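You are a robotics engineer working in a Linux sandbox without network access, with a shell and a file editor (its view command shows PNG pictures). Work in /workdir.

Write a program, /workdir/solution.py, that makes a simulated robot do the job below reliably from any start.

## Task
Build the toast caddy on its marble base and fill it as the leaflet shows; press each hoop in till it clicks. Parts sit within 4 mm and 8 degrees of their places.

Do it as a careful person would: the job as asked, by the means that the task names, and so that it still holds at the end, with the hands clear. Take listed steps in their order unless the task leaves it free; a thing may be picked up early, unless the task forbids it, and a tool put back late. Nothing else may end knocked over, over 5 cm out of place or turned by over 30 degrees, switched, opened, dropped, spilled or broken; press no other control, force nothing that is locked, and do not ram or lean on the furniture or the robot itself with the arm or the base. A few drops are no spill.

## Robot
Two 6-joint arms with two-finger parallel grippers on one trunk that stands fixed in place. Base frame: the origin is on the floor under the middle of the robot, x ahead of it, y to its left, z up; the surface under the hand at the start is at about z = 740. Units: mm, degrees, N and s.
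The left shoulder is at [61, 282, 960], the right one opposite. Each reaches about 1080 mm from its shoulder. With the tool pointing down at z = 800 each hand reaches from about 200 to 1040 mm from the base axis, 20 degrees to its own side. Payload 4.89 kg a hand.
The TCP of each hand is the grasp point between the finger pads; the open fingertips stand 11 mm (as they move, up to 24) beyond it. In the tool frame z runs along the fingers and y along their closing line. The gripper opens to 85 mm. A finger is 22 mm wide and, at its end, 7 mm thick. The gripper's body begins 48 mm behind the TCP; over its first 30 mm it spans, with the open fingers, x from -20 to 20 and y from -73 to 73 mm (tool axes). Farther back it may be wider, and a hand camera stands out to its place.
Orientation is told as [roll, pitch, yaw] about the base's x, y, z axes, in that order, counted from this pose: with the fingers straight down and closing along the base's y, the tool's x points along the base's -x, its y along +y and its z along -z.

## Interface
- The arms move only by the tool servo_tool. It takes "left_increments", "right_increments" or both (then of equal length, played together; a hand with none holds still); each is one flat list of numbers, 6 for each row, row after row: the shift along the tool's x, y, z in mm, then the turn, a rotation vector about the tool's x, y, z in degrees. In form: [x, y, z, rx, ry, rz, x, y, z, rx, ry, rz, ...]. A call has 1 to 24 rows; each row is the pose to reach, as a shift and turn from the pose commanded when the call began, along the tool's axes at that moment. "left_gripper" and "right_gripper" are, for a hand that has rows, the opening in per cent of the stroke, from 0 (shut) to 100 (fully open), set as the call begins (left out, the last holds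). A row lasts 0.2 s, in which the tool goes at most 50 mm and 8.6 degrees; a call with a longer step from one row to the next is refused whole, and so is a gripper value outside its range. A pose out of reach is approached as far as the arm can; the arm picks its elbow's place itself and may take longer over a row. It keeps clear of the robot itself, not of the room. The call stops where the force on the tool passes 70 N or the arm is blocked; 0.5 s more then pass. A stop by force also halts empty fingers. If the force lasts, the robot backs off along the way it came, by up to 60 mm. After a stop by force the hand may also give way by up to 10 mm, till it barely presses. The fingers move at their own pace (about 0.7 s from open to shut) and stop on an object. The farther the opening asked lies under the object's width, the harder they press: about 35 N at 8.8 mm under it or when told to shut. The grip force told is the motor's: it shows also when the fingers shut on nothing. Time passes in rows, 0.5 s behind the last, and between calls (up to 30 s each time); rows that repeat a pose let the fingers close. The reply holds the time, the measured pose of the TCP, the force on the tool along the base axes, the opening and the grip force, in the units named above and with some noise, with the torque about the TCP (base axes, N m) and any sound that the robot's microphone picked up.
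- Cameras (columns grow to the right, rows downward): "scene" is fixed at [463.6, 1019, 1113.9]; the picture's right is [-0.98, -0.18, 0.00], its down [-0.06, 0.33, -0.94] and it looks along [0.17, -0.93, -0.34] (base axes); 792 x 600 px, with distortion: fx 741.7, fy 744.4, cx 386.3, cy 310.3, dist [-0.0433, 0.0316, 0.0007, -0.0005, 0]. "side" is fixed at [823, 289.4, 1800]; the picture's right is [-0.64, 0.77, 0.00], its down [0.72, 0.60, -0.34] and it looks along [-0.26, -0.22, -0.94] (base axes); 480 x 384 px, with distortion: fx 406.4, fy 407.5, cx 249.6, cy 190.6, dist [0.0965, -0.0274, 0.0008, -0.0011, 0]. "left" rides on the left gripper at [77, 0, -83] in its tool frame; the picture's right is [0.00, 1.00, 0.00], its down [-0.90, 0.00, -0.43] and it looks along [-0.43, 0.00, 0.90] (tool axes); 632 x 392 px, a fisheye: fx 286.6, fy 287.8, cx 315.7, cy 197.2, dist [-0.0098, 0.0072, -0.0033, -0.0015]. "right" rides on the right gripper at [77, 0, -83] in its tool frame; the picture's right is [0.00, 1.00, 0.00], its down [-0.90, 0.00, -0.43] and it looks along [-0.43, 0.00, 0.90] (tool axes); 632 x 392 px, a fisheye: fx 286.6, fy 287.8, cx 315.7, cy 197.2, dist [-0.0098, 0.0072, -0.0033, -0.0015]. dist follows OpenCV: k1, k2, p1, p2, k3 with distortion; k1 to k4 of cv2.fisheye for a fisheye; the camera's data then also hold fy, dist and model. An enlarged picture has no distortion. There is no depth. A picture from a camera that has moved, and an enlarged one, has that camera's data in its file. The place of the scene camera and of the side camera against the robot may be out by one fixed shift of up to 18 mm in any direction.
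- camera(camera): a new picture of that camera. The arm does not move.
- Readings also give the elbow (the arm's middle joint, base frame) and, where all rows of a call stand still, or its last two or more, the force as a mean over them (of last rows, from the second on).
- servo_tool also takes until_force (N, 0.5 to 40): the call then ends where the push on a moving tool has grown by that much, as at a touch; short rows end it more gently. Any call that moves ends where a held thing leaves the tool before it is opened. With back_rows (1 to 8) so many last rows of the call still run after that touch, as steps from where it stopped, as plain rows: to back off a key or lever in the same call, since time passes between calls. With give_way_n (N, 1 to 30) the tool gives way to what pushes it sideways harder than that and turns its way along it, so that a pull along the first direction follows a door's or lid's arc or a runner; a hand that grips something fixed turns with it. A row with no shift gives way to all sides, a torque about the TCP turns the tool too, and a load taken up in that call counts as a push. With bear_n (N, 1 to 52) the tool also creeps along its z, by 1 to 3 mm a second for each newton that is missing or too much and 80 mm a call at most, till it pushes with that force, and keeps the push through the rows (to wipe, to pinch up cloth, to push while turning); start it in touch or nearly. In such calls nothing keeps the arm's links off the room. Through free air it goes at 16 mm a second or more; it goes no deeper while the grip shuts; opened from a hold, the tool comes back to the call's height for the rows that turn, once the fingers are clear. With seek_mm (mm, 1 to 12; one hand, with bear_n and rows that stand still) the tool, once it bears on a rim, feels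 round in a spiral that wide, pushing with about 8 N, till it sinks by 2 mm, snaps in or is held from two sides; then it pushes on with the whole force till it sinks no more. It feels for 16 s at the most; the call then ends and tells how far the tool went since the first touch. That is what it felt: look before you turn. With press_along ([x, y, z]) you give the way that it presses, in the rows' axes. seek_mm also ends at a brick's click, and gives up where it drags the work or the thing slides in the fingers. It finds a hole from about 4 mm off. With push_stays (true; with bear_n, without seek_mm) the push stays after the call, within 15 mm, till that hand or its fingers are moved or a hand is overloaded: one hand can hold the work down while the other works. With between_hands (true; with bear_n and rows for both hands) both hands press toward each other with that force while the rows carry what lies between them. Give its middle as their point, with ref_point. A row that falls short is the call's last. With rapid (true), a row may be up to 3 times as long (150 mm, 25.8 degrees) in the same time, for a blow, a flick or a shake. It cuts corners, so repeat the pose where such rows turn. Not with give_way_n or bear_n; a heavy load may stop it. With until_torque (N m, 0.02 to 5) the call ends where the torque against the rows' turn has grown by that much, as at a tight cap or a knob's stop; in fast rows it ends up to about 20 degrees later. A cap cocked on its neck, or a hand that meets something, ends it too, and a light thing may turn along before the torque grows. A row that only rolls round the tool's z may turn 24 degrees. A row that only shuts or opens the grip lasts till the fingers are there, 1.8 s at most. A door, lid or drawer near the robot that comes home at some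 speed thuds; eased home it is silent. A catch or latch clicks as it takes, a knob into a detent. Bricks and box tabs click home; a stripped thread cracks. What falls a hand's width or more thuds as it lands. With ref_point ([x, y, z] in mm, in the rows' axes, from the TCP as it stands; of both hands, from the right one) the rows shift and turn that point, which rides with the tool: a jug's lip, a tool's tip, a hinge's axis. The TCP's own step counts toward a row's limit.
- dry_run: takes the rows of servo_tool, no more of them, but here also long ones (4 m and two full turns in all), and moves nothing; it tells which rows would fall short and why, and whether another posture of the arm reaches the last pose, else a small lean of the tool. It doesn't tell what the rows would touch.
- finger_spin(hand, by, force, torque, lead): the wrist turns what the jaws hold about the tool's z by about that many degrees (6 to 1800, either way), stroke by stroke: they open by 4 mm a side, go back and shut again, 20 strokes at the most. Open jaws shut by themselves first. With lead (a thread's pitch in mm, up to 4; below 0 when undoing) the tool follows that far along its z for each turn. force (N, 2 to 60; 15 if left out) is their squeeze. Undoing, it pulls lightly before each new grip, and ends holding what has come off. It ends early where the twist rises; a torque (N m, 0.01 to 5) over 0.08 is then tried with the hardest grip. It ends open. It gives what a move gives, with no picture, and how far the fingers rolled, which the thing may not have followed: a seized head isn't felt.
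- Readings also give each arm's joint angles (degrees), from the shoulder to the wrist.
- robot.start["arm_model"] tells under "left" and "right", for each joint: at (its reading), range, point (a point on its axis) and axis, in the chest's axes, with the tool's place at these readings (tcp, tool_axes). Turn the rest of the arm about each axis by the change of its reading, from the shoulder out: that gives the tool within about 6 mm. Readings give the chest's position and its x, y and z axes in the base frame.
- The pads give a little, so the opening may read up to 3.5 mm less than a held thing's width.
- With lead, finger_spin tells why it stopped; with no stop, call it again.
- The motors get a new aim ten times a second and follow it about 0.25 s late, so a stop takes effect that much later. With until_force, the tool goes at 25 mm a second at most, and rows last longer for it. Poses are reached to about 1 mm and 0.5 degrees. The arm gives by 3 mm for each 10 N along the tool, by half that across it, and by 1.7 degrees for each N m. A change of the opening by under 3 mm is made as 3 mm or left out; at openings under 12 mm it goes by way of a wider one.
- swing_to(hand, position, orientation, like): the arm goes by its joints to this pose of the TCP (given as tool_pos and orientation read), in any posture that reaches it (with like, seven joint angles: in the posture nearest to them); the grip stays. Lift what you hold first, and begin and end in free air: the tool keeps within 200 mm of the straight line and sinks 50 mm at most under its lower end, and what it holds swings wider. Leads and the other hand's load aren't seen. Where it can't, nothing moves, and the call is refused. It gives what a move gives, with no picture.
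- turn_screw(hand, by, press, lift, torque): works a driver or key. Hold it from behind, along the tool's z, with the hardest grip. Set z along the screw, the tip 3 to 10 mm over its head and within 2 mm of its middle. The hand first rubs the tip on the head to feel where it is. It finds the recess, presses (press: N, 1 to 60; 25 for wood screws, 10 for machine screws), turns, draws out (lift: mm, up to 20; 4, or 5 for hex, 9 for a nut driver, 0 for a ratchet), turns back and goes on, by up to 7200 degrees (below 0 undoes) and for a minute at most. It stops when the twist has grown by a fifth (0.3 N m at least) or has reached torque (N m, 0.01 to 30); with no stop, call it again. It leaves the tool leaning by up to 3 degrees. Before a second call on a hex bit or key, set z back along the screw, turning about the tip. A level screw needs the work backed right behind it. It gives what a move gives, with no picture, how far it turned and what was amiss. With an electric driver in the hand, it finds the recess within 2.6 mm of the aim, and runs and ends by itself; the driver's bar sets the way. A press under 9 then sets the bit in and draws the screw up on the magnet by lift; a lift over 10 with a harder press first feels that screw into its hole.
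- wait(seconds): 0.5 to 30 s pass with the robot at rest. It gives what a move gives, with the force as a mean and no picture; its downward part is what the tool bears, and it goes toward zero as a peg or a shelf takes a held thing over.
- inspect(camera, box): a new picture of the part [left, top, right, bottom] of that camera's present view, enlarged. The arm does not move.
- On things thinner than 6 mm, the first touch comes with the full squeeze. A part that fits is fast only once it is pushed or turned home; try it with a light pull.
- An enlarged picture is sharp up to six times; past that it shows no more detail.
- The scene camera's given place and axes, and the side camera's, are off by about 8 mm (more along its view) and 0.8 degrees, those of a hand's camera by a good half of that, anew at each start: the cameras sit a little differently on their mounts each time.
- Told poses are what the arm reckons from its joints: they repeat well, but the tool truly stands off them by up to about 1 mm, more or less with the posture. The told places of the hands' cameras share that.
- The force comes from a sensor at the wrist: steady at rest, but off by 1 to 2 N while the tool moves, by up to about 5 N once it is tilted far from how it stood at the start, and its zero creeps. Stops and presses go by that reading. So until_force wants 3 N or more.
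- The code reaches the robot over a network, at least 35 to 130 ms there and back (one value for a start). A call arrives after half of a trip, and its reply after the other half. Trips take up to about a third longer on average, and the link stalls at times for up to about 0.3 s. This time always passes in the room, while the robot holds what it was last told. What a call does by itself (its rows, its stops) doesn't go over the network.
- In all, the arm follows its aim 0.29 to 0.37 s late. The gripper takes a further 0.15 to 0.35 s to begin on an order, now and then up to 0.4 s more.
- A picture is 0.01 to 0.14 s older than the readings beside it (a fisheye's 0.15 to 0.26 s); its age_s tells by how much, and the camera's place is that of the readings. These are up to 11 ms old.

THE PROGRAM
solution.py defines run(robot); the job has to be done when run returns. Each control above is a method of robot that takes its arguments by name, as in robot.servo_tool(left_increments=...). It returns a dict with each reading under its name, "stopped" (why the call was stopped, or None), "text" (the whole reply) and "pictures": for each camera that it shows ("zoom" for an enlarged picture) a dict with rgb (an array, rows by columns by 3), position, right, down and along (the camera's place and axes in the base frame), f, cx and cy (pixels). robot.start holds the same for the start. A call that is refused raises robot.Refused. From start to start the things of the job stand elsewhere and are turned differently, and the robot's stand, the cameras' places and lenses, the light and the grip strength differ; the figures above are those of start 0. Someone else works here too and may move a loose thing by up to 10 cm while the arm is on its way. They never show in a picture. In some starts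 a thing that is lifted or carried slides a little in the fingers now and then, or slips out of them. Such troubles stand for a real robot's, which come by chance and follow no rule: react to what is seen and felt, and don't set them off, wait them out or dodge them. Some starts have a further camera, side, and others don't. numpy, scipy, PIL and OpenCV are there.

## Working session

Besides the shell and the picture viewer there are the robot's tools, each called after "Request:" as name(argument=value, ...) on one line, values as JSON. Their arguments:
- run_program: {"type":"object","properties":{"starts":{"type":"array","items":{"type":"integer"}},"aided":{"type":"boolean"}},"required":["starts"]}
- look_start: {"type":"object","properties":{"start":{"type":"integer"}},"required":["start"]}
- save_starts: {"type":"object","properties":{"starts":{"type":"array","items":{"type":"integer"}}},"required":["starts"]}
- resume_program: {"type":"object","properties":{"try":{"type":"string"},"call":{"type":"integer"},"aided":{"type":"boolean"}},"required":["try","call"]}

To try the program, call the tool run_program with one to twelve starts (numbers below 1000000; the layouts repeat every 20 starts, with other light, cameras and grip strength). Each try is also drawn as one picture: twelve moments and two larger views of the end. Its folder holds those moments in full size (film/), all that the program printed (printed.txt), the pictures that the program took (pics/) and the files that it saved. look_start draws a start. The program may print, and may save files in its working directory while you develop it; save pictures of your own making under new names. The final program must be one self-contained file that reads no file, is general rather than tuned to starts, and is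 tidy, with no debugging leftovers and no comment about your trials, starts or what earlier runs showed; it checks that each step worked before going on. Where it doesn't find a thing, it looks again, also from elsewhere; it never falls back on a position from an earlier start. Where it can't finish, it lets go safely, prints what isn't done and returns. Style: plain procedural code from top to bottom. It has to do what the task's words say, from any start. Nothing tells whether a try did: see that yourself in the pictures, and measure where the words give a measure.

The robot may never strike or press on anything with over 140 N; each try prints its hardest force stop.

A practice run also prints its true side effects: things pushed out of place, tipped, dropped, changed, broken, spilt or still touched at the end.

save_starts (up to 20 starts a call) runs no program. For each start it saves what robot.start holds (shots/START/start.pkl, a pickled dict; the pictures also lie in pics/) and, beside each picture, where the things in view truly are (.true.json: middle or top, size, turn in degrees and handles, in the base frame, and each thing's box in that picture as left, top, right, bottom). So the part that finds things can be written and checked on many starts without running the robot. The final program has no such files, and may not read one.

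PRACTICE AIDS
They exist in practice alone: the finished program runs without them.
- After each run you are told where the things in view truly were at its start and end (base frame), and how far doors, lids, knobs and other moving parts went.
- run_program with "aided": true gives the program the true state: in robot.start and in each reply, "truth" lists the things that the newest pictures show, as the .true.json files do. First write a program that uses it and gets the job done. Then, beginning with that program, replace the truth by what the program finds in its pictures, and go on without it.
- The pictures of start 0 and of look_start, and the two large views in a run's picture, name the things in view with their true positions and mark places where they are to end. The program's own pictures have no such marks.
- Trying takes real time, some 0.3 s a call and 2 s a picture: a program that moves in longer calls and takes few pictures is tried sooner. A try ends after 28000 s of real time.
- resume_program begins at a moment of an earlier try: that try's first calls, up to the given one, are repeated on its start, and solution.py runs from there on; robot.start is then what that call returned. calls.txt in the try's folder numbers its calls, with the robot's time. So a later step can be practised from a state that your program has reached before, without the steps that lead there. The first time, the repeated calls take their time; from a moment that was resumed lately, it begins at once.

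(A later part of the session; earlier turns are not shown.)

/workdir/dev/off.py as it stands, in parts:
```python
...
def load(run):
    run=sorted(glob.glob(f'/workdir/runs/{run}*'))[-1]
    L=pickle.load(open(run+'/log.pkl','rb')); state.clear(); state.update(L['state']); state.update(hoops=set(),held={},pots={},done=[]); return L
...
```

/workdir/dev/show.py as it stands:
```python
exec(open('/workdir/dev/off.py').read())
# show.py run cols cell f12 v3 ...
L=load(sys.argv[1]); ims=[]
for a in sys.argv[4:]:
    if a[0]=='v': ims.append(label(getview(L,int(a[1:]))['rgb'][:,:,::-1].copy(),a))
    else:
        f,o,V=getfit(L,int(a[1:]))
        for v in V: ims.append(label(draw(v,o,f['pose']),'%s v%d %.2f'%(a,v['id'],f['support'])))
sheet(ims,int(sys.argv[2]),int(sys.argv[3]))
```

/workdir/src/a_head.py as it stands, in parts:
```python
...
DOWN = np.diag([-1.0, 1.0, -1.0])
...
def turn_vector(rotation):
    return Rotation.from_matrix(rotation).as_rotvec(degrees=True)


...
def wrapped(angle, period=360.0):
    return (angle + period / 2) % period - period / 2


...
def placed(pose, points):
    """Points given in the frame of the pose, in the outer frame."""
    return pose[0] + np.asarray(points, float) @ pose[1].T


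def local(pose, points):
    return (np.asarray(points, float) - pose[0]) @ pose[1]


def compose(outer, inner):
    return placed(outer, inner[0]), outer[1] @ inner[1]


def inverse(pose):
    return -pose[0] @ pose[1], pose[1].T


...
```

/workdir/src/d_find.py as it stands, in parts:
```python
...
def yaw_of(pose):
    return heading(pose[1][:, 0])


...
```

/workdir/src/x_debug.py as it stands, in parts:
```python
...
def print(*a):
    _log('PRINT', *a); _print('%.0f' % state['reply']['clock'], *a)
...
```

```bash
cd /workdir && r=031_start124; n=$(grep -n "PRINT" runs/$r/log.txt | head -1 | cut -d: -f1); sed -n "$((n-20)),$((n+50))p" runs/$r/log.txt | cut -c1-215
```

```text
 480.4 #288 GRIP 1 right [653.1, -399.3, 749.5] [-0.4, 0.0, -3.5] tool [ 660.2 -399.1  835.5] yaw/tilt [-4. -0.  0.  0.] open 30.0 clear -10.3 cpu 0.0
 480.4 #288 > pick ['slice 4', 'right', 30.0]
 482.7 #289   servo right 6 {'right_gripper': 35.3} [660.5, -399.6, 900.5] [-0.4, 0.1, -3.6] F [-0.1, 0.6, 0.0] w 30.3 0.0   
 486.5 #290   servo right 15 {'until_force': 5.0} [660.9, -398.8, 835.4] [-0.4, 0.1, -3.6] F [-0.1, 0.6, 0.0] w 30.3 0.0   
 486.5 #291 FIT137 pick toast_outline [95] sup 0.97 [652.7, -399.8, 749.5] [0.1, -0.1, -3.5] delta [-0.3, -0.6, -0.0] [0.5, -0.1, 0.0] ERR [-0.3, -0.9, -0.5] true yaw -3.0 tilt 0
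 488.1 #292   servo right 3 {} [660.4, -400.3, 835.2] [-0.4, 0.1, -3.6] F [-0.1, 0.8, 0.1] w 30.3 0.1   
 489.7 #293   servo right 1 {'right_gripper': 12.6} [660.4, -400.3, 835.2] [-0.4, 0.1, -3.6] F [-0.1, 0.6, -0.1] w 10.7 1.5   
 492.3 #294   servo right 9 {'until_force': 10} [660.2, -400.0, 867.4] [-0.4, 0.1, -3.6] F [-0.1, 0.2, -0.7] w 10.7 1.1   
 492.3 #294 > put_in ['right', 'slice 4']
 494.1 #295   servo right 5 {} [660.1, -400.2, 934.7] [-0.4, 0.1, -3.6] F [-0.1, 0.5, -0.8] w 10.7 0.9   
 497.3 #296   servo right 12 {} [659.5, -37.8, 935.0] [-0.6, -0.1, 10.4] F [-0.2, -0.1, -0.6] w 10.7 0.4   
 497.3 #297 FIT138 refit_base base_outline [96] sup 0.62 [644.3, -4.5, 761.6] [0.0, -0.0, 10.7] delta [-0.1, -0.0, 0.0] [0.0, -0.0, 0.1] ERR [0.3, -0.5, -0.4] true yaw 11.0 tilt 0
 498.9 #298   servo left 3 {'left_gripper': 100.0} [547.7, 83.4, 957.6] [0.0, -32.3, -51.1] F [-0.5, 0.2, 0.6] w 85.1 0.0   
 498.9 #298 > line_up ['right', 'slice 4']
 500.5 #299   servo right 4 {'until_force': 5.0} [658.7, -38.7, 927.7] [-0.6, -0.1, 10.4] F [-0.1, 0.3, -0.3] w 10.7 1.0   
 500.5 #300 FIT139 refit_base base_outline [97] sup 0.65 [644.4, -4.6, 761.6] [0.0, -0.0, 10.7] delta [0.1, -0.1, 0.0] [0.0, -0.0, 0.0] ERR [0.4, -0.6, -0.4] true yaw 11.0 tilt 0
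 500.5 #301 FIT140 registered base_outline [98] sup 0.68 [644.9, -4.7, 761.8] [0.0, -0.0, 10.5] delta [0.5, -0.3, 0.2] [0.0, -0.0, -0.3] ERR [0.9, -0.7, -0.2] true yaw 11.0 tilt 0
 500.5 #301 FIT141 fit_or_widen toast_outline [97, 98] sup 0.77 [653.0, -40.8, 841.8] [0.2, -1.1, 11.7] delta [1.4, -0.7, -0.2] [0.3, -0.8, 1.2] ERR [0.3, -1.1, -0.2] true yaw 10.0 tilt 0
 502.2 #302   servo right 3 {} [658.3, -36.7, 927.7] [-1.0, 1.3, 9.5] F [0.0, 0.4, -0.5] w 10.7 1.0   
 506.7 #303   servo right 19 {'until_force': 5.0} [658.7, -36.0, 854.3] [-0.8, 1.1, 9.6] F [0.2, 0.3, -0.2] w 10.7 0.9 stopped in row 19 (right hand): the force on the tool changed by as much as was asked; the comma
 506.7 #303 PRINT slice 4: the toast does not go in
 506.7 #303 > recover []
 508.7 #304   servo left 6 {} [524.2, 112.3, 1016.9] [0.0, -32.4, -51.1] F [-0.2, -0.2, 0.2] w 85.1 0.1   
 511.9 #305   servo left 12 {} [480.3, 500.7, 1040.3] [0.1, 0.0, -0.2] F [-0.1, -0.2, 0.5] w 85.1 0.1   
 514.5 #306   servo right 9 {'until_force': 6.5} [658.5, -36.2, 887.0] [-0.9, 1.1, 9.6] F [0.2, 0.3, -0.4] w 10.7 0.8   
 516.1 #307   servo right 4 {} [659.0, -36.0, 934.2] [-0.9, 1.1, 9.6] F [0.3, 0.3, -0.5] w 10.7 1.1   
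 516.1 #307 > install ['slice 4']
 516.1 #307 > put_in ['right', 'slice 4']
 517.5 #308   servo right 3 {} [658.4, -37.2, 935.1] [-0.9, 1.1, 9.6] F [-0.2, 0.0, -0.5] w 10.7 0.6   
 517.5 #309 FIT142 refit_base base_outline [99] sup 0.61 [644.4, -4.5, 761.6] [0.0, -0.0, 10.8] delta [-0.1, 0.1, 0.0] [0.0, -0.0, 0.0] ERR [0.4, -0.5, -0.4] true yaw 11.0 tilt 0
 521.1 #310   servo left 13 {'left_gripper': 100.0} [549.1, 82.4, 958.2] [0.1, -32.5, -51.2] F [-0.6, 0.6, 0.9] w 85.1 0.1   
 521.1 #310 > line_up ['right', 'slice 4']
 522.7 #311   servo right 4 {'until_force': 5.0} [658.4, -37.5, 927.8] [-0.9, 1.1, 9.6] F [0.0, 0.4, 0.2] w 10.7 0.9   
 522.7 #312 FIT143 refit_base base_outline [100] sup 0.67 [644.4, -4.8, 761.6] [0.0, -0.0, 10.7] delta [0.0, -0.3, 0.0] [0.0, -0.0, -0.0] ERR [0.4, -0.8, -0.4] true yaw 11.0 tilt 0
 522.7 #313 FIT144 registered base_outline [101] sup 0.67 [644.9, -4.7, 761.9] [0.0, -0.0, 10.5] delta [0.5, 0.0, 0.3] [0.0, -0.0, -0.3] ERR [0.9, -0.7, -0.1] true yaw 11.0 tilt 0
 522.7 #313 FIT145 fit_or_widen toast_outline [100, 101] sup 0.78 [651.2, -41.2, 841.7] [-0.3, 0.3, 10.0] delta [0.0, -0.9, -0.4] [-0.2, 0.1, -1.0] ERR [0.3, -1.9, -0.3] true yaw 10.0 tilt 1
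 524.5 #314   servo right 3 {} [658.9, -36.2, 927.6] [-0.9, 1.1, 9.6] F [-0.7, 0.2, 0.1] w 10.7 1.7   
 528.8 #315   servo right 19 {'until_force': 5.0} [658.5, -36.2, 855.8] [-0.8, 1.1, 9.6] F [0.1, 0.1, 0.2] w 10.7 1.0 stopped in row 18 (right hand): the force on the tool changed by as much as was asked; the comman
 528.8 #315 PRINT slice 4: the toast does not go in
 528.8 #315 > recover []
 530.7 #316   servo left 6 {} [525.1, 111.7, 1016.8] [0.1, -32.5, -51.1] F [0.0, -0.1, 0.4] w 85.1 0.1   
 533.9 #317   servo left 12 {} [480.4, 500.2, 1040.2] [0.1, -0.1, -0.3] F [-0.3, 0.1, 0.5] w 85.1 0.1   
 536.5 #318   servo right 9 {'until_force': 6.5} [658.2, -36.3, 887.8] [-0.9, 1.1, 9.6] F [-0.4, 0.0, -0.1] w 10.7 0.9   
 538.1 #319   servo right 4 {} [658.3, -36.1, 935.1] [-0.9, 1.1, 9.6] F [-0.4, 0.4, -0.2] w 10.7 1.0   
 538.1 #319 > install ['slice 4']
 538.1 #319 > put_in ['right', 'slice 4']
 539.5 #320   servo right 3 {} [658.7, -37.7, 934.7] [-0.2, 0.8, 10.2] F [-0.1, 0.4, -0.3] w 10.7 1.5   
 539.5 #321 FIT146 refit_base base_outline [102] sup 0.61 [644.0, -4.2, 761.6] [0.0, -0.0, 10.7] delta [-0.3, 0.7, 0.0] [0.0, -0.0, -0.0] ERR [0.0, -0.2, -0.4] true yaw 11.0 tilt 0
 543.1 #322   servo left 13 {'left_gripper': 100.0} [549.4, 83.3, 959.2] [-0.2, -32.5, -51.1] F [-0.1, 0.2, 0.6] w 85.1 0.0   
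 543.1 #322 > line_up ['right', 'slice 4']
 544.7 #323   servo right 4 {'until_force': 5.0} [658.1, -36.0, 928.0] [-0.3, 0.7, 10.2] F [0.0, 0.5, 0.6] w 10.7 1.0   
 544.7 #324 FIT147 refit_base base_outline [103] sup 0.67 [644.4, -4.7, 761.6] [0.0, -0.0, 10.8] delta [0.3, -0.6, 0.0] [0.0, -0.0, 0.0] ERR [0.4, -0.7, -0.4] true yaw 11.0 tilt 0
 544.7 #325 FIT148 registered base_outline [104] sup 0.65 [644.7, -4.9, 762.2] [0.0, -0.0, 10.5] delta [0.2, -0.2, 0.6] [0.0, -0.0, -0.3] ERR [0.7, -0.9, 0.2] true yaw 11.0 tilt 0
 544.7 #325 FIT149 fit_or_widen toast_outline [103, 104] sup 0.73 [650.4, -37.7, 842.4] [0.5, 0.9, 9.2] delta [-0.8, 1.2, 0.6] [0.3, 1.0, -1.3] ERR [1.0, -0.9, 0.4] true yaw 10.0 tilt 1
 546.5 #326   servo right 3 {} [657.1, -37.8, 928.0] [-0.9, 0.0, 11.7] F [-0.2, 0.7, 0.0] w 10.7 0.9   
 551.1 #327   servo right 19 {'until_force': 5.0} [657.3, -37.5, 847.3] [-0.9, -0.1, 11.7] F [0.3, 0.2, 1.0] w 10.7 0.8   
 552.5 #328   servo right 1 {'right_gripper': 18.2} [657.3, -37.5, 847.0] [-0.9, -0.1, 11.7] F [-0.1, -0.1, 0.3] w 15.5 0.0   
 552.5 #328 > pose_in_seat ['right', 'slice 4']
 553.9 #329   servo right 3 {} [656.9, -37.6, 871.0] [-0.9, -0.1, 11.7] F [0.1, 0.3, -0.1] w 15.5 0.1   
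 555.3 #330   servo right 3 {} [658.4, -38.6, 871.7] [-0.1, 0.1, 11.1] F [-0.1, 0.6, -0.3] w 15.5 0.0   
 555.3 #331 FIT150 refit_base base_outline [105] sup 0.59 [644.1, -4.8, 761.6] [0.0, -0.0, 10.6] delta [-0.3, -0.0, 0.0] [0.0, -0.0, -0.1] ERR [0.1, -0.8, -0.4] true yaw 11.0 tilt 0
 555.3 #332 FIT151 registered base_outline [106] sup 0.56 [644.8, -5.0, 762.0] [0.0, -0.0, 10.4] delta [0.6, -0.3, 0.4] [0.0, -0.0, -0.2] ERR [0.8, -1.0, 0.0] true yaw 11.0 tilt 0
 555.3 #332 FIT152 fit_or_widen toast_outline [105, 106] sup 0.84 [650.2, -40.7, 762.0] [-0.4, -1.0, 11.3] delta [-0.7, -0.3, 0.3] [-0.4, -1.0, 0.7] ERR [-0.5, -0.5, -0.0] true yaw 12.0 tilt 0
 555.3 #332 > withdraw []
 555.3 #332 > recover []
 557.6 #333   servo left 6 {} [526.3, 112.7, 1017.7] [-0.2, -32.5, -51.1] F [-0.2, 0.3, 0.2] w 85.1 0.1   
 560.8 #334   servo left 12 {} [478.6, 500.2, 1039.1] [-0.1, 0.0, 0.3] F [-0.2, 0.0, 0.4] w 85.1 0.0   
 565.0 #335   servo right 16 {} [478.5, -499.7, 1039.5] [0.1, 0.0, -0.2] F [0.0, 0.3, -0.3] w 15.5 0.0   
 565.0 #335 PRINT The caddy is built and filled.
 565.0 #335 END real 683 s cpu 11 s
```

```bash
cd /workdir && cat dev/off.py | head -40; cat > dev/toaststat.py <<'EOF'
exec(open('/workdir/dev/off.py').read())
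import glob,sys
rows=[]
for run in sorted(sum([glob.glob('/workdir/runs/'+a+'*') for a in sys.argv[1:]],[])):
    L=pickle.load(open(run+'/log.pkl','rb')); F=L['fits']; V=L['views']
    held=None
    for i,f in enumerate(F):
        if f['outline'][0]!='toast_outline' or f['by']!='fit_or_widen': continue
        v=V[f['views'][0][0]]; tool=v['tool']
        if 'above' not in f['outline'][1]:
            ih=compose(inverse((tool[0],tool[1]@DOWN)),f['pose'])
            g=placed(ih,(7,0,69)); c=placed(f['pose'],(0,0,38))
            T=[t for t in v['truth'] if 'toast' in t['name']]; t=min(T,key=lambda t:np.linalg.norm(c-t['centre']))
            tc=local((tool[0],tool[1]@DOWN),t['centre'])
            held=[*g,*turn_vector(ih[1]),*tc,wrapped(t['yaw']-yaw_of((0,tool[1]@DOWN)))]
        elif held is not None:
            d=compose(inverse(f['guess']),f['pose']); m=placed(d,(0,0,38))-[0,0,38]
            rows.append((run[-12:],held+[*m,*turn_vector(d[1])])); held=None
A=np.array([r[1] for r in rows]); np.set_printoptions(precision=2,suppress=True,linewidth=200)
print('grip xyz | rot xyz | true centre xyz, yaw | final d xyz | final rot'); print(len(A)); print(A.mean(0)); print(A.std(0)); print(A.min(0)); print(A.max(0))
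for i in np.argsort(-np.hypot(A[:,10],A[:,11]))[:10]: print(rows[i][0],A[i].round(1))
print('corr final y vs roll, grip y',np.corrcoef(A[:,11],A[:,3])[0,1],np.corrcoef(A[:,11],A[:,1])[0,1], 'true y vs roll',np.corrcoef(A[:,7],A[:,3])[0,1], 'final x vs pitch',np.corrcoef(A[:,10],A[:,4])[0,1],'final x vs grip x',np.corrcoef(A[:,10],A[:,0])[0,1])
EOF
python3 dev/toaststat.py 028 029 030 031
```

```text
import sys,json,glob,pickle,time,os
for f in sorted(glob.glob('/workdir/src/[a-w]*.py')): exec(compile(open(f).read(),f,'exec'))
def things(s):
    seen={}
    for f in glob.glob(f'/workdir/shots/{s}/pics/*.true.json'):
        for t in json.load(open(f))['things']: seen[(t['name'],tuple(t['centre']))]=t
    return list(seen.values())
def setup(d):
    state.clear(); state.update(reply=dict(d),mount={},hoops=set(),table=740.,held={},balance={h:np.ones(3,np.float32) for h in HANDS})
    for h in HANDS: state['mount'][h]=compose(inverse(tool_pose(h)),camera_pose(d['pictures'][h]))
    state['told_mount']=dict(state['mount'])
def oldview(c,p,o,z,w=85):
    state['reply'].update({c+'_tool_pos':p,c+'_orientation':o,c+'_width':w}); return make_view(c,z)
def draw(view,outline,pose,im=None,col=(0,255,0)):
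    im=view['rgb'][:,:,::-1].copy() if im is None else im
    for p,n,l,hw in outline(local(pose,eye_pose(view)[0])):
        for q in ([p] if not hw else [p+n*hw,p-n*hw]):
            P=placed(pose,q)
            for (u,v),hid in zip(project(view,P),behind_gripper(view,P)): cv2.circle(im,(int(u*16),int(v*16)),20,(0,0,255) if hid else col,-1,cv2.LINE_AA,4)
    return im
def sheet(ims,cols,cell,out='/workdir/v/a.png'):
    ims=[cv2.resize(i,(cell,int(cell*i.shape[0]/i.shape[1])),interpolation=cv2.INTER_AREA) for i in ims]; rows=[]
    for i in range(0,len(ims),cols):
        r=ims[i:i+cols]; c=np.zeros((max(x.shape[0] for x in r),cell*cols,3),np.uint8)
        for j,x in enumerate(r): c[:x.shape[0],j*cell:(j+1)*cell]=x
        rows.append(c)
    cv2.imwrite(out,np.vstack(rows))
def ps(pose): return '%s %s'%(pose[0].round(1),Rotation.from_matrix(pose[1]).as_euler('xyz',degrees=True).round(1))
np.set_printoptions(suppress=True,linewidth=160)
def load(run):
    run=sorted(glob.glob(f'/workdir/runs/{run}*'))[-1]
    L=pickle.load(open(run+'/log.pkl','rb')); state.clear(); state.update(L['state']); state.update(hoops=set(),held={},pots={},done=[]); return L
def getview(L,i,tool=None):
    q=dict(L['views'][i]); q['rgb']=cv2.imdecode(q['jpg'],1); q['image']=cv2.GaussianBlur(q['rgb']*state['balance'][q['hand']],(0,0),.7)
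    if tool is not None: q['tool']=tool
    return q
def getfit(L,k):
    f=L['fits'][k]; state['done']=[dict(slot=s) for s in f['hoops']]; state['mount']=f['mount']; n,kw=f['outline']; kw=dict(kw); lv=kw.pop('above',None); kw.pop('buried',None)
    o=partial(globals()[n],**{a:(globals()[b] if isinstance(b,str) else b) for a,b in kw.items()})
    V=[getview(L,i,t) for i,t in f['views']]
grip xyz | rot xyz | true centre xyz, yaw | final d xyz | final rot
130
[  0.52  -0.14 -16.78  -0.62   0.2   -0.59  -7.2    0.02 -48.13   0.02  -0.67   0.57   0.22  -0.63  -0.8    0.08]
[0.9  0.55 0.55 0.59 0.3  0.41 0.78 0.49 0.52 0.32 0.73 0.59 0.29 0.24 0.28 0.38]
[ -1.3   -1.38 -18.26  -2.39  -0.85  -1.83  -8.98  -1.21 -49.26  -0.5   -4.56  -1.07  -0.54  -1.41  -1.48  -1.18]
[  3.21   1.18 -15.38   0.84   0.9    1.01  -5.01   1.27 -46.94   0.6    1.07   3.27   0.96   0.2   -0.19   0.97]
031_start125 [  1.1   1.1 -16.3  -2.4   0.2  -0.8  -7.1  -0.8 -47.4   0.5  -4.6   3.3   0.1  -0.6  -0.8  -0.6]
030_start110 [  1.8  -0.8 -18.1  -0.2   0.1  -0.2  -7.1   0.4 -48.7   0.2  -2.2   1.3   0.3  -0.7  -1.   -0.7]
029_start114 [  1.5  -0.9 -17.5   0.4   0.6  -0.7  -8.3   0.5 -48.3  -0.3  -1.8   1.4   0.   -0.7  -0.6   0.6]
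030_start110 [  1.8  -0.7 -17.8  -0.4   0.   -0.3  -6.7   0.5 -48.3   0.2  -2.1   0.8   0.4  -0.6  -0.7  -0.6]
028_start105 [  1.4  -0.2 -17.2  -0.5   0.1  -0.7  -6.2   1.  -48.1  -0.5  -2.    0.9   0.2  -0.6  -1.    0.3]
030_start114 [  1.9  -0.7 -17.1  -0.    0.5  -0.2  -6.6  -0.2 -48.7   0.5  -2.1   0.3   0.1  -0.6  -0.9  -0.1]
031_start131 [  0.3  -0.6 -16.7   0.3   0.1  -0.8  -7.4   0.4 -48.1   0.2  -1.9   0.7   0.5  -0.7  -1.4   0.3]
029_start117 [  1.   -0.9 -17.5  -0.7   0.1  -0.8  -7.2  -0.2 -48.2  -0.3  -1.5   1.3   0.3  -0.5  -1.    0.7]
029_start114 [  0.7  -0.5 -17.3  -0.1   0.2  -0.3  -8.2   0.4 -48.8  -0.3  -1.8   0.6  -0.1  -0.7  -0.9   0.1]
031_start122 [ -0.   -0.5 -16.7  -0.7   0.1  -0.6  -7.7  -0.2 -48.3   0.2  -0.5   1.9   0.1  -0.7  -1.    0.3]
corr final y vs roll, grip y -0.04033135792909048 -0.17120978891837949 true y vs roll 0.34455151036002135 final x vs pitch -0.1858462871445021 final x vs grip x -0.47173614172232586
```

```bash
cd /workdir && sed -n 246,253p runs/031_start125/calls.txt | cut -c1-160; cat > solution.py <<'EOF'
import numpy as np
def run(robot):
    def show(tag):
        r = robot.camera(camera="left")
        for t in r["truth"]:
            if "toast" in t["name"] and t["centre"][1] > -100: print(tag, {k: t[k] for k in t if k in ("centre", "yaw", "tilt", "size")})
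    print(robot.start["right_tool_pos"], robot.start["right_orientation"])
    show("start")
    for i in range(8):
        r = robot.servo_tool(right_increments=[0, 0.0, 5, 0, 0, 0, 0, 0.0, 10, 0, 0, 0], until_force=5)
        print(r["right_tool_pos"], r["right_wrist_force"], r["stopped"])
        show(i)
EOF
```

```text
246 396.1 s inspect
247 396.2 s inspect
248 397.6 s servo_tool
249 402.2 s servo_tool
250 403.5 s servo_tool
251 404.9 s servo_tool
252 406.2 s servo_tool
253 406.3 s inspect
```

```bash
cd /workdir && cat > solution.py <<'EOF'
def run(robot):
    print(robot.start["right_tool_pos"], robot.start["right_orientation"])
    r = robot.camera(camera="left")
    for t in r["truth"]:
        if "toast" in t["name"] and t["centre"][1] > -100: print({k: t[k] for k in t if k in ("centre", "yaw", "tilt", "size")})
    robot.inspect(camera="left", box=[216, 110, 416, 270])
EOF
```

```text
(no output)
```

Request:
resume_program(try="031_start125", call=249, aided=true)

```text
start 125: the program ran to its end; ended at 402 s after 2 calls; force stops 0; side effects: caddy toast2 is still touched; picture: runs/032_start125/film.png
truly, at the start (base frame, mm): marble caddy base middle [648.0, -54.0, 751.0], turned -2.0 degrees; red jam pot middle [533.0, -30.0, 762.0], turned 81.0 degrees; blue butter pot middle [603.0, 404.0, 767.0], turned 153.0 degrees; toast triangle middle [610.0, -249.0, 788.0], turned -4.0 degrees; toast triangle middle [605.0, -315.0, 788.0], turned -4.0 degrees; toast triangle middle [600.0, -380.0, 788.0], turned -4.0 degrees; toast triangle middle [596.0, -446.0, 788.0], turned -4.0 degrees; copper hoop middle [584.0, 335.0, 783.0], turned 0.0 degrees; copper hoop middle [584.0, 285.0, 783.0], turned 0.0 degrees; copper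 hoop middle [584.0, 235.0, 783.0], turned 0.0 degrees; copper hoop middle [584.0, 185.0, 783.0], turned 0.0 degrees; copper hoop middle [584.0, 135.0, 783.0], turned 0.0 degrees; blue cooling board middle [622.0, -349.0, 759.0], turned -94.0 degrees; black parts board middle [644.0, 235.0, 752.0], turned -90.0 degrees; napkin middle [627.0, -620.0, 763.0], its own corners [[633.0, -635.0, 741.0], [690.0, -701.0, 745.0], [702.0, -629.0, 771.0], [507.0, -533.0, 743.0]], 23% lying open
truly, at the end (base frame, mm): marble caddy base middle [648.0, -55.0, 751.0], turned -2.0 degrees; red jam pot middle [644.0, -138.0, 768.0], turned 169.0 degrees; blue butter pot middle [650.0, 28.0, 768.0], turned 62.0 degrees; toast triangle middle [649.0, -17.0, 800.0], turned -2.0 degrees; toast triangle middle [648.0, -42.0, 800.0], turned -2.0 degrees; toast triangle middle [600.0, -380.0, 788.0], turned -4.0 degrees; toast triangle middle [596.0, -446.0, 788.0], turned -4.0 degrees; copper hoop middle [646.0, -103.0, 779.0], turned -2.0 degrees; copper hoop middle [647.0, -79.0, 779.0], turned -2.0 degrees; copper hoop middle [648.0, -55.0, 779.0], turned -2.0 degrees; copper hoop middle [649.0, -31.0, 779.0], turned -3.0 degrees; copper hoop middle [650.0, -7.0, 779.0], turned -2.0 degrees; leaflet middle [915.0, -33.0, 873.0], turned -88.0 degrees; black parts board middle [644.0, 235.0, 752.0], turned -90.0 degrees; blue cooling board middle [622.0, -349.0, 759.0], turned -94.0 degrees
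[654.7, -43.3, 847.2] [2.1, -0.1, -1.5]
{'centre': [649.0, -17.0, 800.0], 'size': [135.0, 12.0, 76.0], 'yaw': -2.0, 'tilt': 0}
{'centre': [648.0, -42.0, 800.0], 'size': [135.0, 12.0, 76.0], 'yaw': -2.0, 'tilt': 2}
```

```bash
cd /workdir && cat > solution.py <<'EOF'
import numpy as np
from scipy.spatial.transform import Rotation
def run(robot):
    def show(r):
        print(r["right_tool_pos"], r["right_orientation"], r["right_width"], r["right_wrist_force"])
        r = robot.camera(camera="left")
        for t in r["truth"]:
            if "toast" in t["name"] and t["centre"][1] > -100: print('   ', {k: t[k] for k in t if k in ("centre", "yaw", "tilt")})
        robot.inspect(camera="left", box=[216, 110, 416, 270])
    show(robot.start)
    r = robot.servo_tool(right_increments=[0] * 6, right_gripper=18.2); show(r)
    R = Rotation.from_euler("xyz", r["right_orientation"], degrees=True).as_matrix() @ np.diag([-1., 1, -1])
    up = np.array([0, 0, 24.6]) @ R
    r = robot.servo_tool(right_increments=[*(up / 2), 0, 0, 0, *up, 0, 0, 0, *up, 0, 0, 0]); show(r)
EOF
```

```text
(no output)
```

Request:
resume_program(try="031_start125", call=249, aided=true)

```text
start 125: the program ran to its end; ended at 405 s after 8 calls; force stops 0; side effects: none; picture: runs/033_start125/film.png
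truly, at the start (base frame, mm): marble caddy base middle [648.0, -54.0, 751.0], turned -2.0 degrees; red jam pot middle [533.0, -30.0, 762.0], turned 81.0 degrees; blue butter pot middle [603.0, 404.0, 767.0], turned 153.0 degrees; toast triangle middle [610.0, -249.0, 788.0], turned -4.0 degrees; toast triangle middle [605.0, -315.0, 788.0], turned -4.0 degrees; toast triangle middle [600.0, -380.0, 788.0], turned -4.0 degrees; toast triangle middle [596.0, -446.0, 788.0], turned -4.0 degrees; copper hoop middle [584.0, 335.0, 783.0], turned 0.0 degrees; copper hoop middle [584.0, 285.0, 783.0], turned 0.0 degrees; copper hoop middle [584.0, 235.0, 783.0], turned 0.0 degrees; copper hoop middle [584.0, 185.0, 783.0], turned 0.0 degrees; copper hoop middle [584.0, 135.0, 783.0], turned 0.0 degrees; blue cooling board middle [622.0, -349.0, 759.0], turned -94.0 degrees; black parts board middle [644.0, 235.0, 752.0], turned -90.0 degrees; napkin middle [627.0, -620.0, 763.0], its own corners [[633.0, -635.0, 741.0], [690.0, -701.0, 745.0], [702.0, -629.0, 771.0], [507.0, -533.0, 743.0]], 23% lying open
truly, at the end (base frame, mm): marble caddy base middle [648.0, -55.0, 751.0], turned -2.0 degrees; red jam pot middle [644.0, -138.0, 768.0], turned 169.0 degrees; blue butter pot middle [650.0, 28.0, 768.0], turned 62.0 degrees; toast triangle middle [649.0, -17.0, 800.0], turned -2.0 degrees; toast triangle middle [648.0, -41.0, 800.0], turned -2.0 degrees; toast triangle middle [600.0, -380.0, 788.0], turned -4.0 degrees; toast triangle middle [596.0, -446.0, 788.0], turned -4.0 degrees; copper hoop middle [646.0, -103.0, 779.0], turned -2.0 degrees; copper hoop middle [647.0, -79.0, 779.0], turned -2.0 degrees; copper hoop middle [648.0, -55.0, 779.0], turned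 -2.0 degrees; copper hoop middle [649.0, -31.0, 779.0], turned -3.0 degrees; copper hoop middle [650.0, -7.0, 779.0], turned -2.0 degrees; black parts board middle [644.0, 235.0, 752.0], turned -90.0 degrees; leaflet middle [915.0, -33.0, 873.0], turned -88.0 degrees; blue cooling board middle [622.0, -349.0, 759.0], turned -94.0 degrees
[654.7, -43.3, 847.2] [2.1, -0.1, -1.5] 10.8 [0.4, -0.1, 0.2]
    {'centre': [649.0, -17.0, 800.0], 'yaw': -2.0, 'tilt': 0}
    {'centre': [648.0, -42.0, 800.0], 'yaw': -2.0, 'tilt': 2}
[654.7, -43.3, 847.2] [2.1, -0.1, -1.5] 15.6 [0.3, 0.1, -0.5]
    {'centre': [649.0, -17.0, 800.0], 'yaw': -2.0, 'tilt': 1}
    {'centre': [648.0, -41.0, 800.0], 'yaw': -2.0, 'tilt': 0}
[654.1, -43.7, 872.0] [2.1, -0.1, -1.5] 15.6 [0.0, 0.0, -0.4]
    {'centre': [649.0, -17.0, 800.0], 'yaw': -2.0, 'tilt': 0}
    {'centre': [648.0, -41.0, 800.0], 'yaw': -2.0, 'tilt': 0}
```

```bash
cd /workdir && python3 dev/show.py 031_start125 2 900 f115 f118
```

```text
(no output)
```

View /workdir/v/a.png

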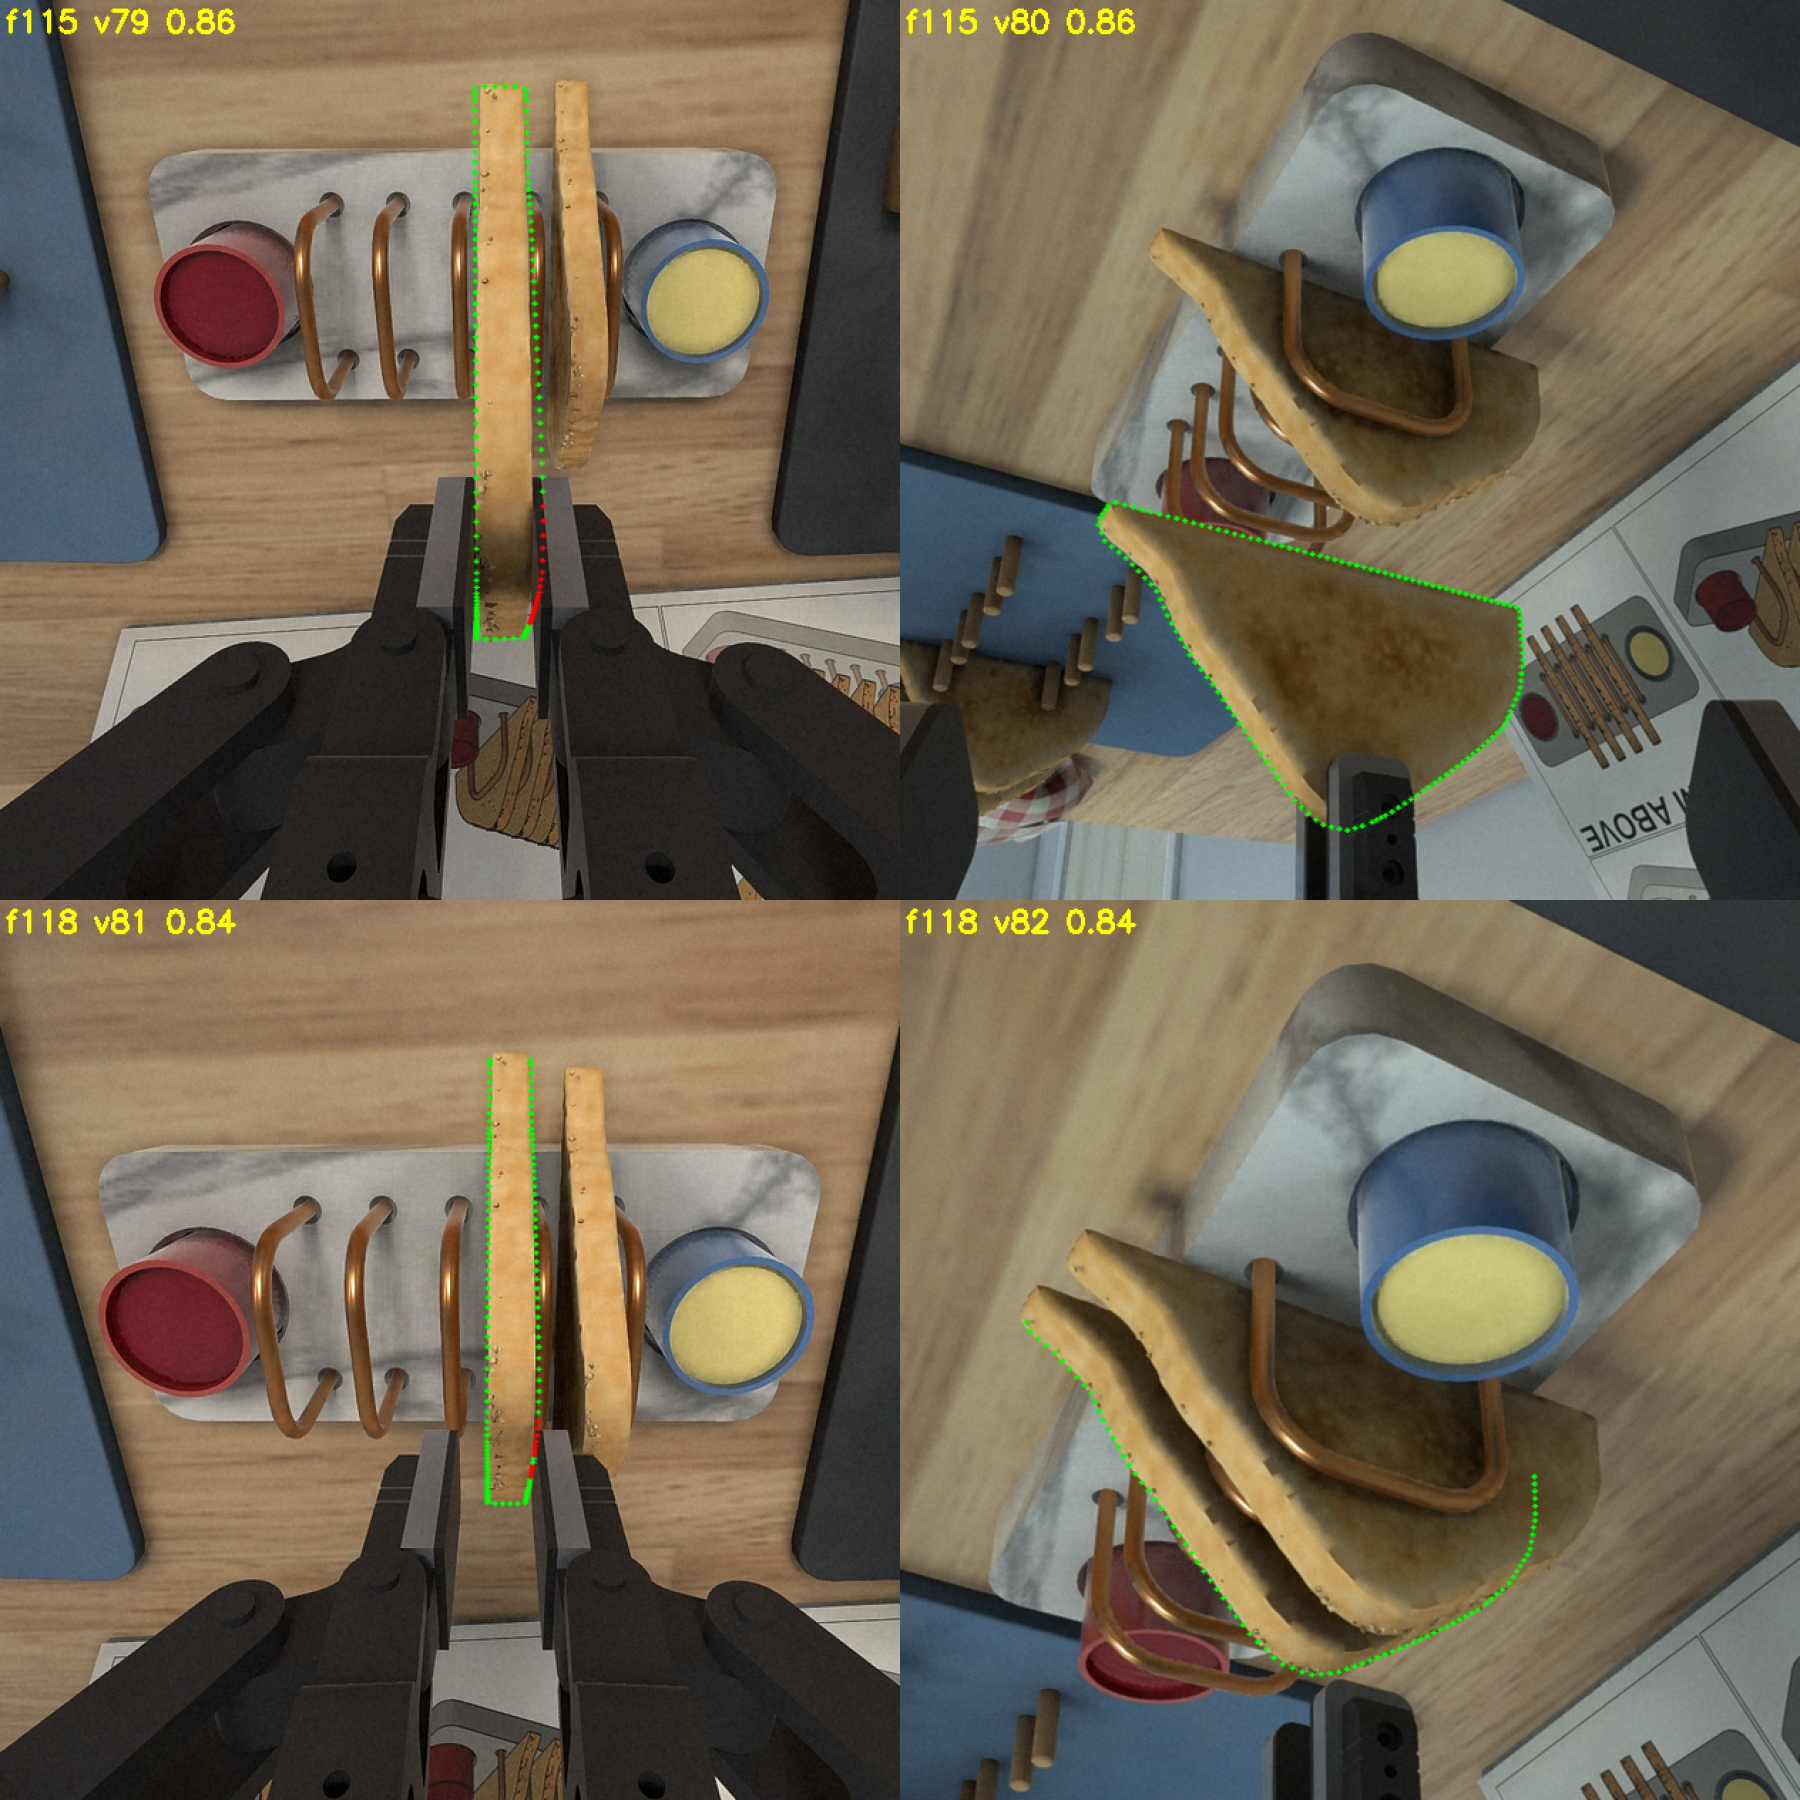

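```bash
cd /workdir && cat > solution.py <<'EOF'
import numpy as np, cv2
from scipy.spatial.transform import Rotation
def run(robot):
    def show(r, n):
        print(r["right_tool_pos"], r["right_orientation"], r["right_width"], r["right_wrist_force"], (r.get("stopped") or "")[:30])
        r = robot.camera(camera="left")
        for t in r["truth"]:
            if "toast" in t["name"] and t["centre"][1] < 0: print('   ', {k: t[k] for k in t if k in ("centre", "yaw", "tilt")})
        z = robot.inspect(camera="right", box=[236, 170, 396, 330])
        cv2.imwrite(f"z{n}.png", z["pictures"]["zoom"]["rgb"][:, :, ::-1])
    r = robot.start
    show(r, 0)
    for n in range(1, 5):
        R = Rotation.from_euler("xyz", r["right_orientation"], degrees=True).as_matrix() @ np.diag([-1., 1, -1])
        up = np.array([0, 0, -2.5]) @ R
        r = robot.servo_tool(right_increments=[*up, 0, 0, 0] * 3); show(r, n)
        if r["right_wrist_force"][2] > 6: break
EOF
```

```text
(no output)
```

Request:
resume_program(try="031_start124", call=303, aided=true)

```text
start 124: the program ran to its end; ended at 514 s after 14 calls; force stops 1, the hardest at 70 N; side effects: caddy toast4 is still touched; picture: runs/034_start124/film.png
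truly, at the start (base frame, mm): marble caddy base middle [645.0, -5.0, 751.0], turned 11.0 degrees; red jam pot middle [501.0, 173.0, 762.0], turned 91.0 degrees; blue butter pot middle [529.0, 256.0, 768.0], turned 83.0 degrees; toast triangle middle [665.0, -202.0, 788.0], turned -3.0 degrees; toast triangle middle [661.0, -268.0, 788.0], turned -3.0 degrees; toast triangle middle [657.0, -334.0, 788.0], turned -3.0 degrees; toast triangle middle [653.0, -399.0, 788.0], turned -3.0 degrees; copper hoop middle [634.0, 385.0, 783.0], turned 0.0 degrees; copper hoop middle [634.0, 335.0, 783.0], turned 0.0 degrees; copper hoop middle [634.0, 285.0, 783.0], turned 0.0 degrees; copper hoop middle [634.0, 235.0, 783.0], turned 0.0 degrees; copper hoop middle [634.0, 185.0, 783.0], turned 0.0 degrees; blue cooling board middle [678.0, -302.0, 759.0], turned -93.0 degrees; black parts board middle [694.0, 285.0, 752.0], turned -90.0 degrees; napkin middle [677.0, -570.0, 763.0], its own corners [[683.0, -585.0, 741.0], [740.0, -651.0, 745.0], [752.0, -579.0, 771.0], [557.0, -483.0, 743.0]], 23% lying open
truly, at the end (base frame, mm): marble caddy base middle [644.0, -4.0, 751.0], turned 11.0 degrees; red jam pot middle [660.0, -86.0, 768.0], turned -179.0 degrees; blue butter pot middle [629.0, 78.0, 768.0], turned -2.0 degrees; toast triangle middle [638.0, 31.0, 800.0], turned 11.0 degrees; toast triangle middle [642.0, 9.0, 800.0], turned 10.0 degrees; toast triangle middle [648.0, -16.0, 799.0], turned 11.0 degrees; toast triangle middle [650.0, -37.0, 806.0], turned 10.0 degrees; copper hoop middle [653.0, -52.0, 779.0], turned 10.0 degrees; copper hoop middle [649.0, -28.0, 779.0], turned 11.0 degrees; copper hoop middle [644.0, -4.0, 779.0], turned 11.0 degrees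; copper hoop middle [640.0, 19.0, 779.0], turned 11.0 degrees; copper hoop middle [635.0, 43.0, 779.0], turned 11.0 degrees; blue cooling board middle [678.0, -302.0, 759.0], turned -93.0 degrees; leaflet middle [959.0, 6.0, 873.0], turned -93.0 degrees; black parts board middle [694.0, 285.0, 752.0], turned -90.0 degrees
[658.4, -36.0, 854.4] [-0.8, 1.1, 9.6] 10.7 [0.2, 0.3, -0.2] stopped in row 19 (right hand)
    {'centre': [646.0, -16.0, 799.0], 'yaw': 11.0, 'tilt': 0}
    {'centre': [651.0, -38.0, 807.0], 'yaw': 10.0, 'tilt': 1}
[658.4, -35.9, 854.8] [-0.8, 1.0, 9.6] 10.7 [-1.5, -0.5, 6.0] 
    {'centre': [647.0, -16.0, 799.0], 'yaw': 11.0, 'tilt': 0}
    {'centre': [651.0, -38.0, 807.0], 'yaw': 10.0, 'tilt': 1}
[659.0, -35.7, 853.5] [-0.8, 0.8, 9.6] 10.7 [-0.1, 0.7, 5.2] 
    {'centre': [647.0, -16.0, 798.0], 'yaw': 11.0, 'tilt': 0}
    {'centre': [651.0, -37.0, 806.0], 'yaw': 10.0, 'tilt': 1}
[658.2, -35.9, 854.8] [-0.7, 1.0, 9.6] 10.7 [0.1, 0.0, 4.2] stopped in row 3 (right hand):
    {'centre': [648.0, -16.0, 799.0], 'yaw': 11.0, 'tilt': 0}
    {'centre': [650.0, -37.0, 807.0], 'yaw': 10.0, 'tilt': 1}
[657.3, -35.9, 853.6] [-0.7, 1.1, 9.6] 10.7 [-0.8, 0.0, 1.7] 
    {'centre': [648.0, -16.0, 799.0], 'yaw': 11.0, 'tilt': 0}
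    {'centre': [650.0, -37.0, 807.0], 'yaw': 10.0, 'tilt': 1}
```

```bash
cd /workdir && ls runs/034_start124 runs/034_start124/pics | head -30; python3 - <<'EOF'
import cv2,glob,numpy as np
d='/workdir/runs/034_start124/'
a=cv2.imread(d+'z0.png'); b=cv2.imread(sorted(glob.glob(d+'pics/*left*.png'))[0])[100:300,200:430]
b=cv2.resize(b,(int(b.shape[1]*a.shape[0]/b.shape[0]),a.shape[0]),interpolation=cv2.INTER_CUBIC)
im=np.hstack([a,b]); im=(255*(im/255.)**0.65).astype(np.uint8); cv2.imwrite('/workdir/v/a.png',im); print(im.shape)
EOF
```

```text
runs/034_start124:
calls.txt
film
film.png
pics
printed.txt
solution.py
z0.png
z1.png
z2.png
z3.png
z4.png

runs/034_start124/pics:
348_left.json
348_left.png
349_zoom.json
349_zoom.png
351_left.json
351_left.png
352_zoom.json
352_zoom.png
354_left.json
354_left.png
355_zoom.json
355_zoom.png
357_left.json
357_left.png
358_zoom.json
358_zoom.png
(632, 1358, 3)
```

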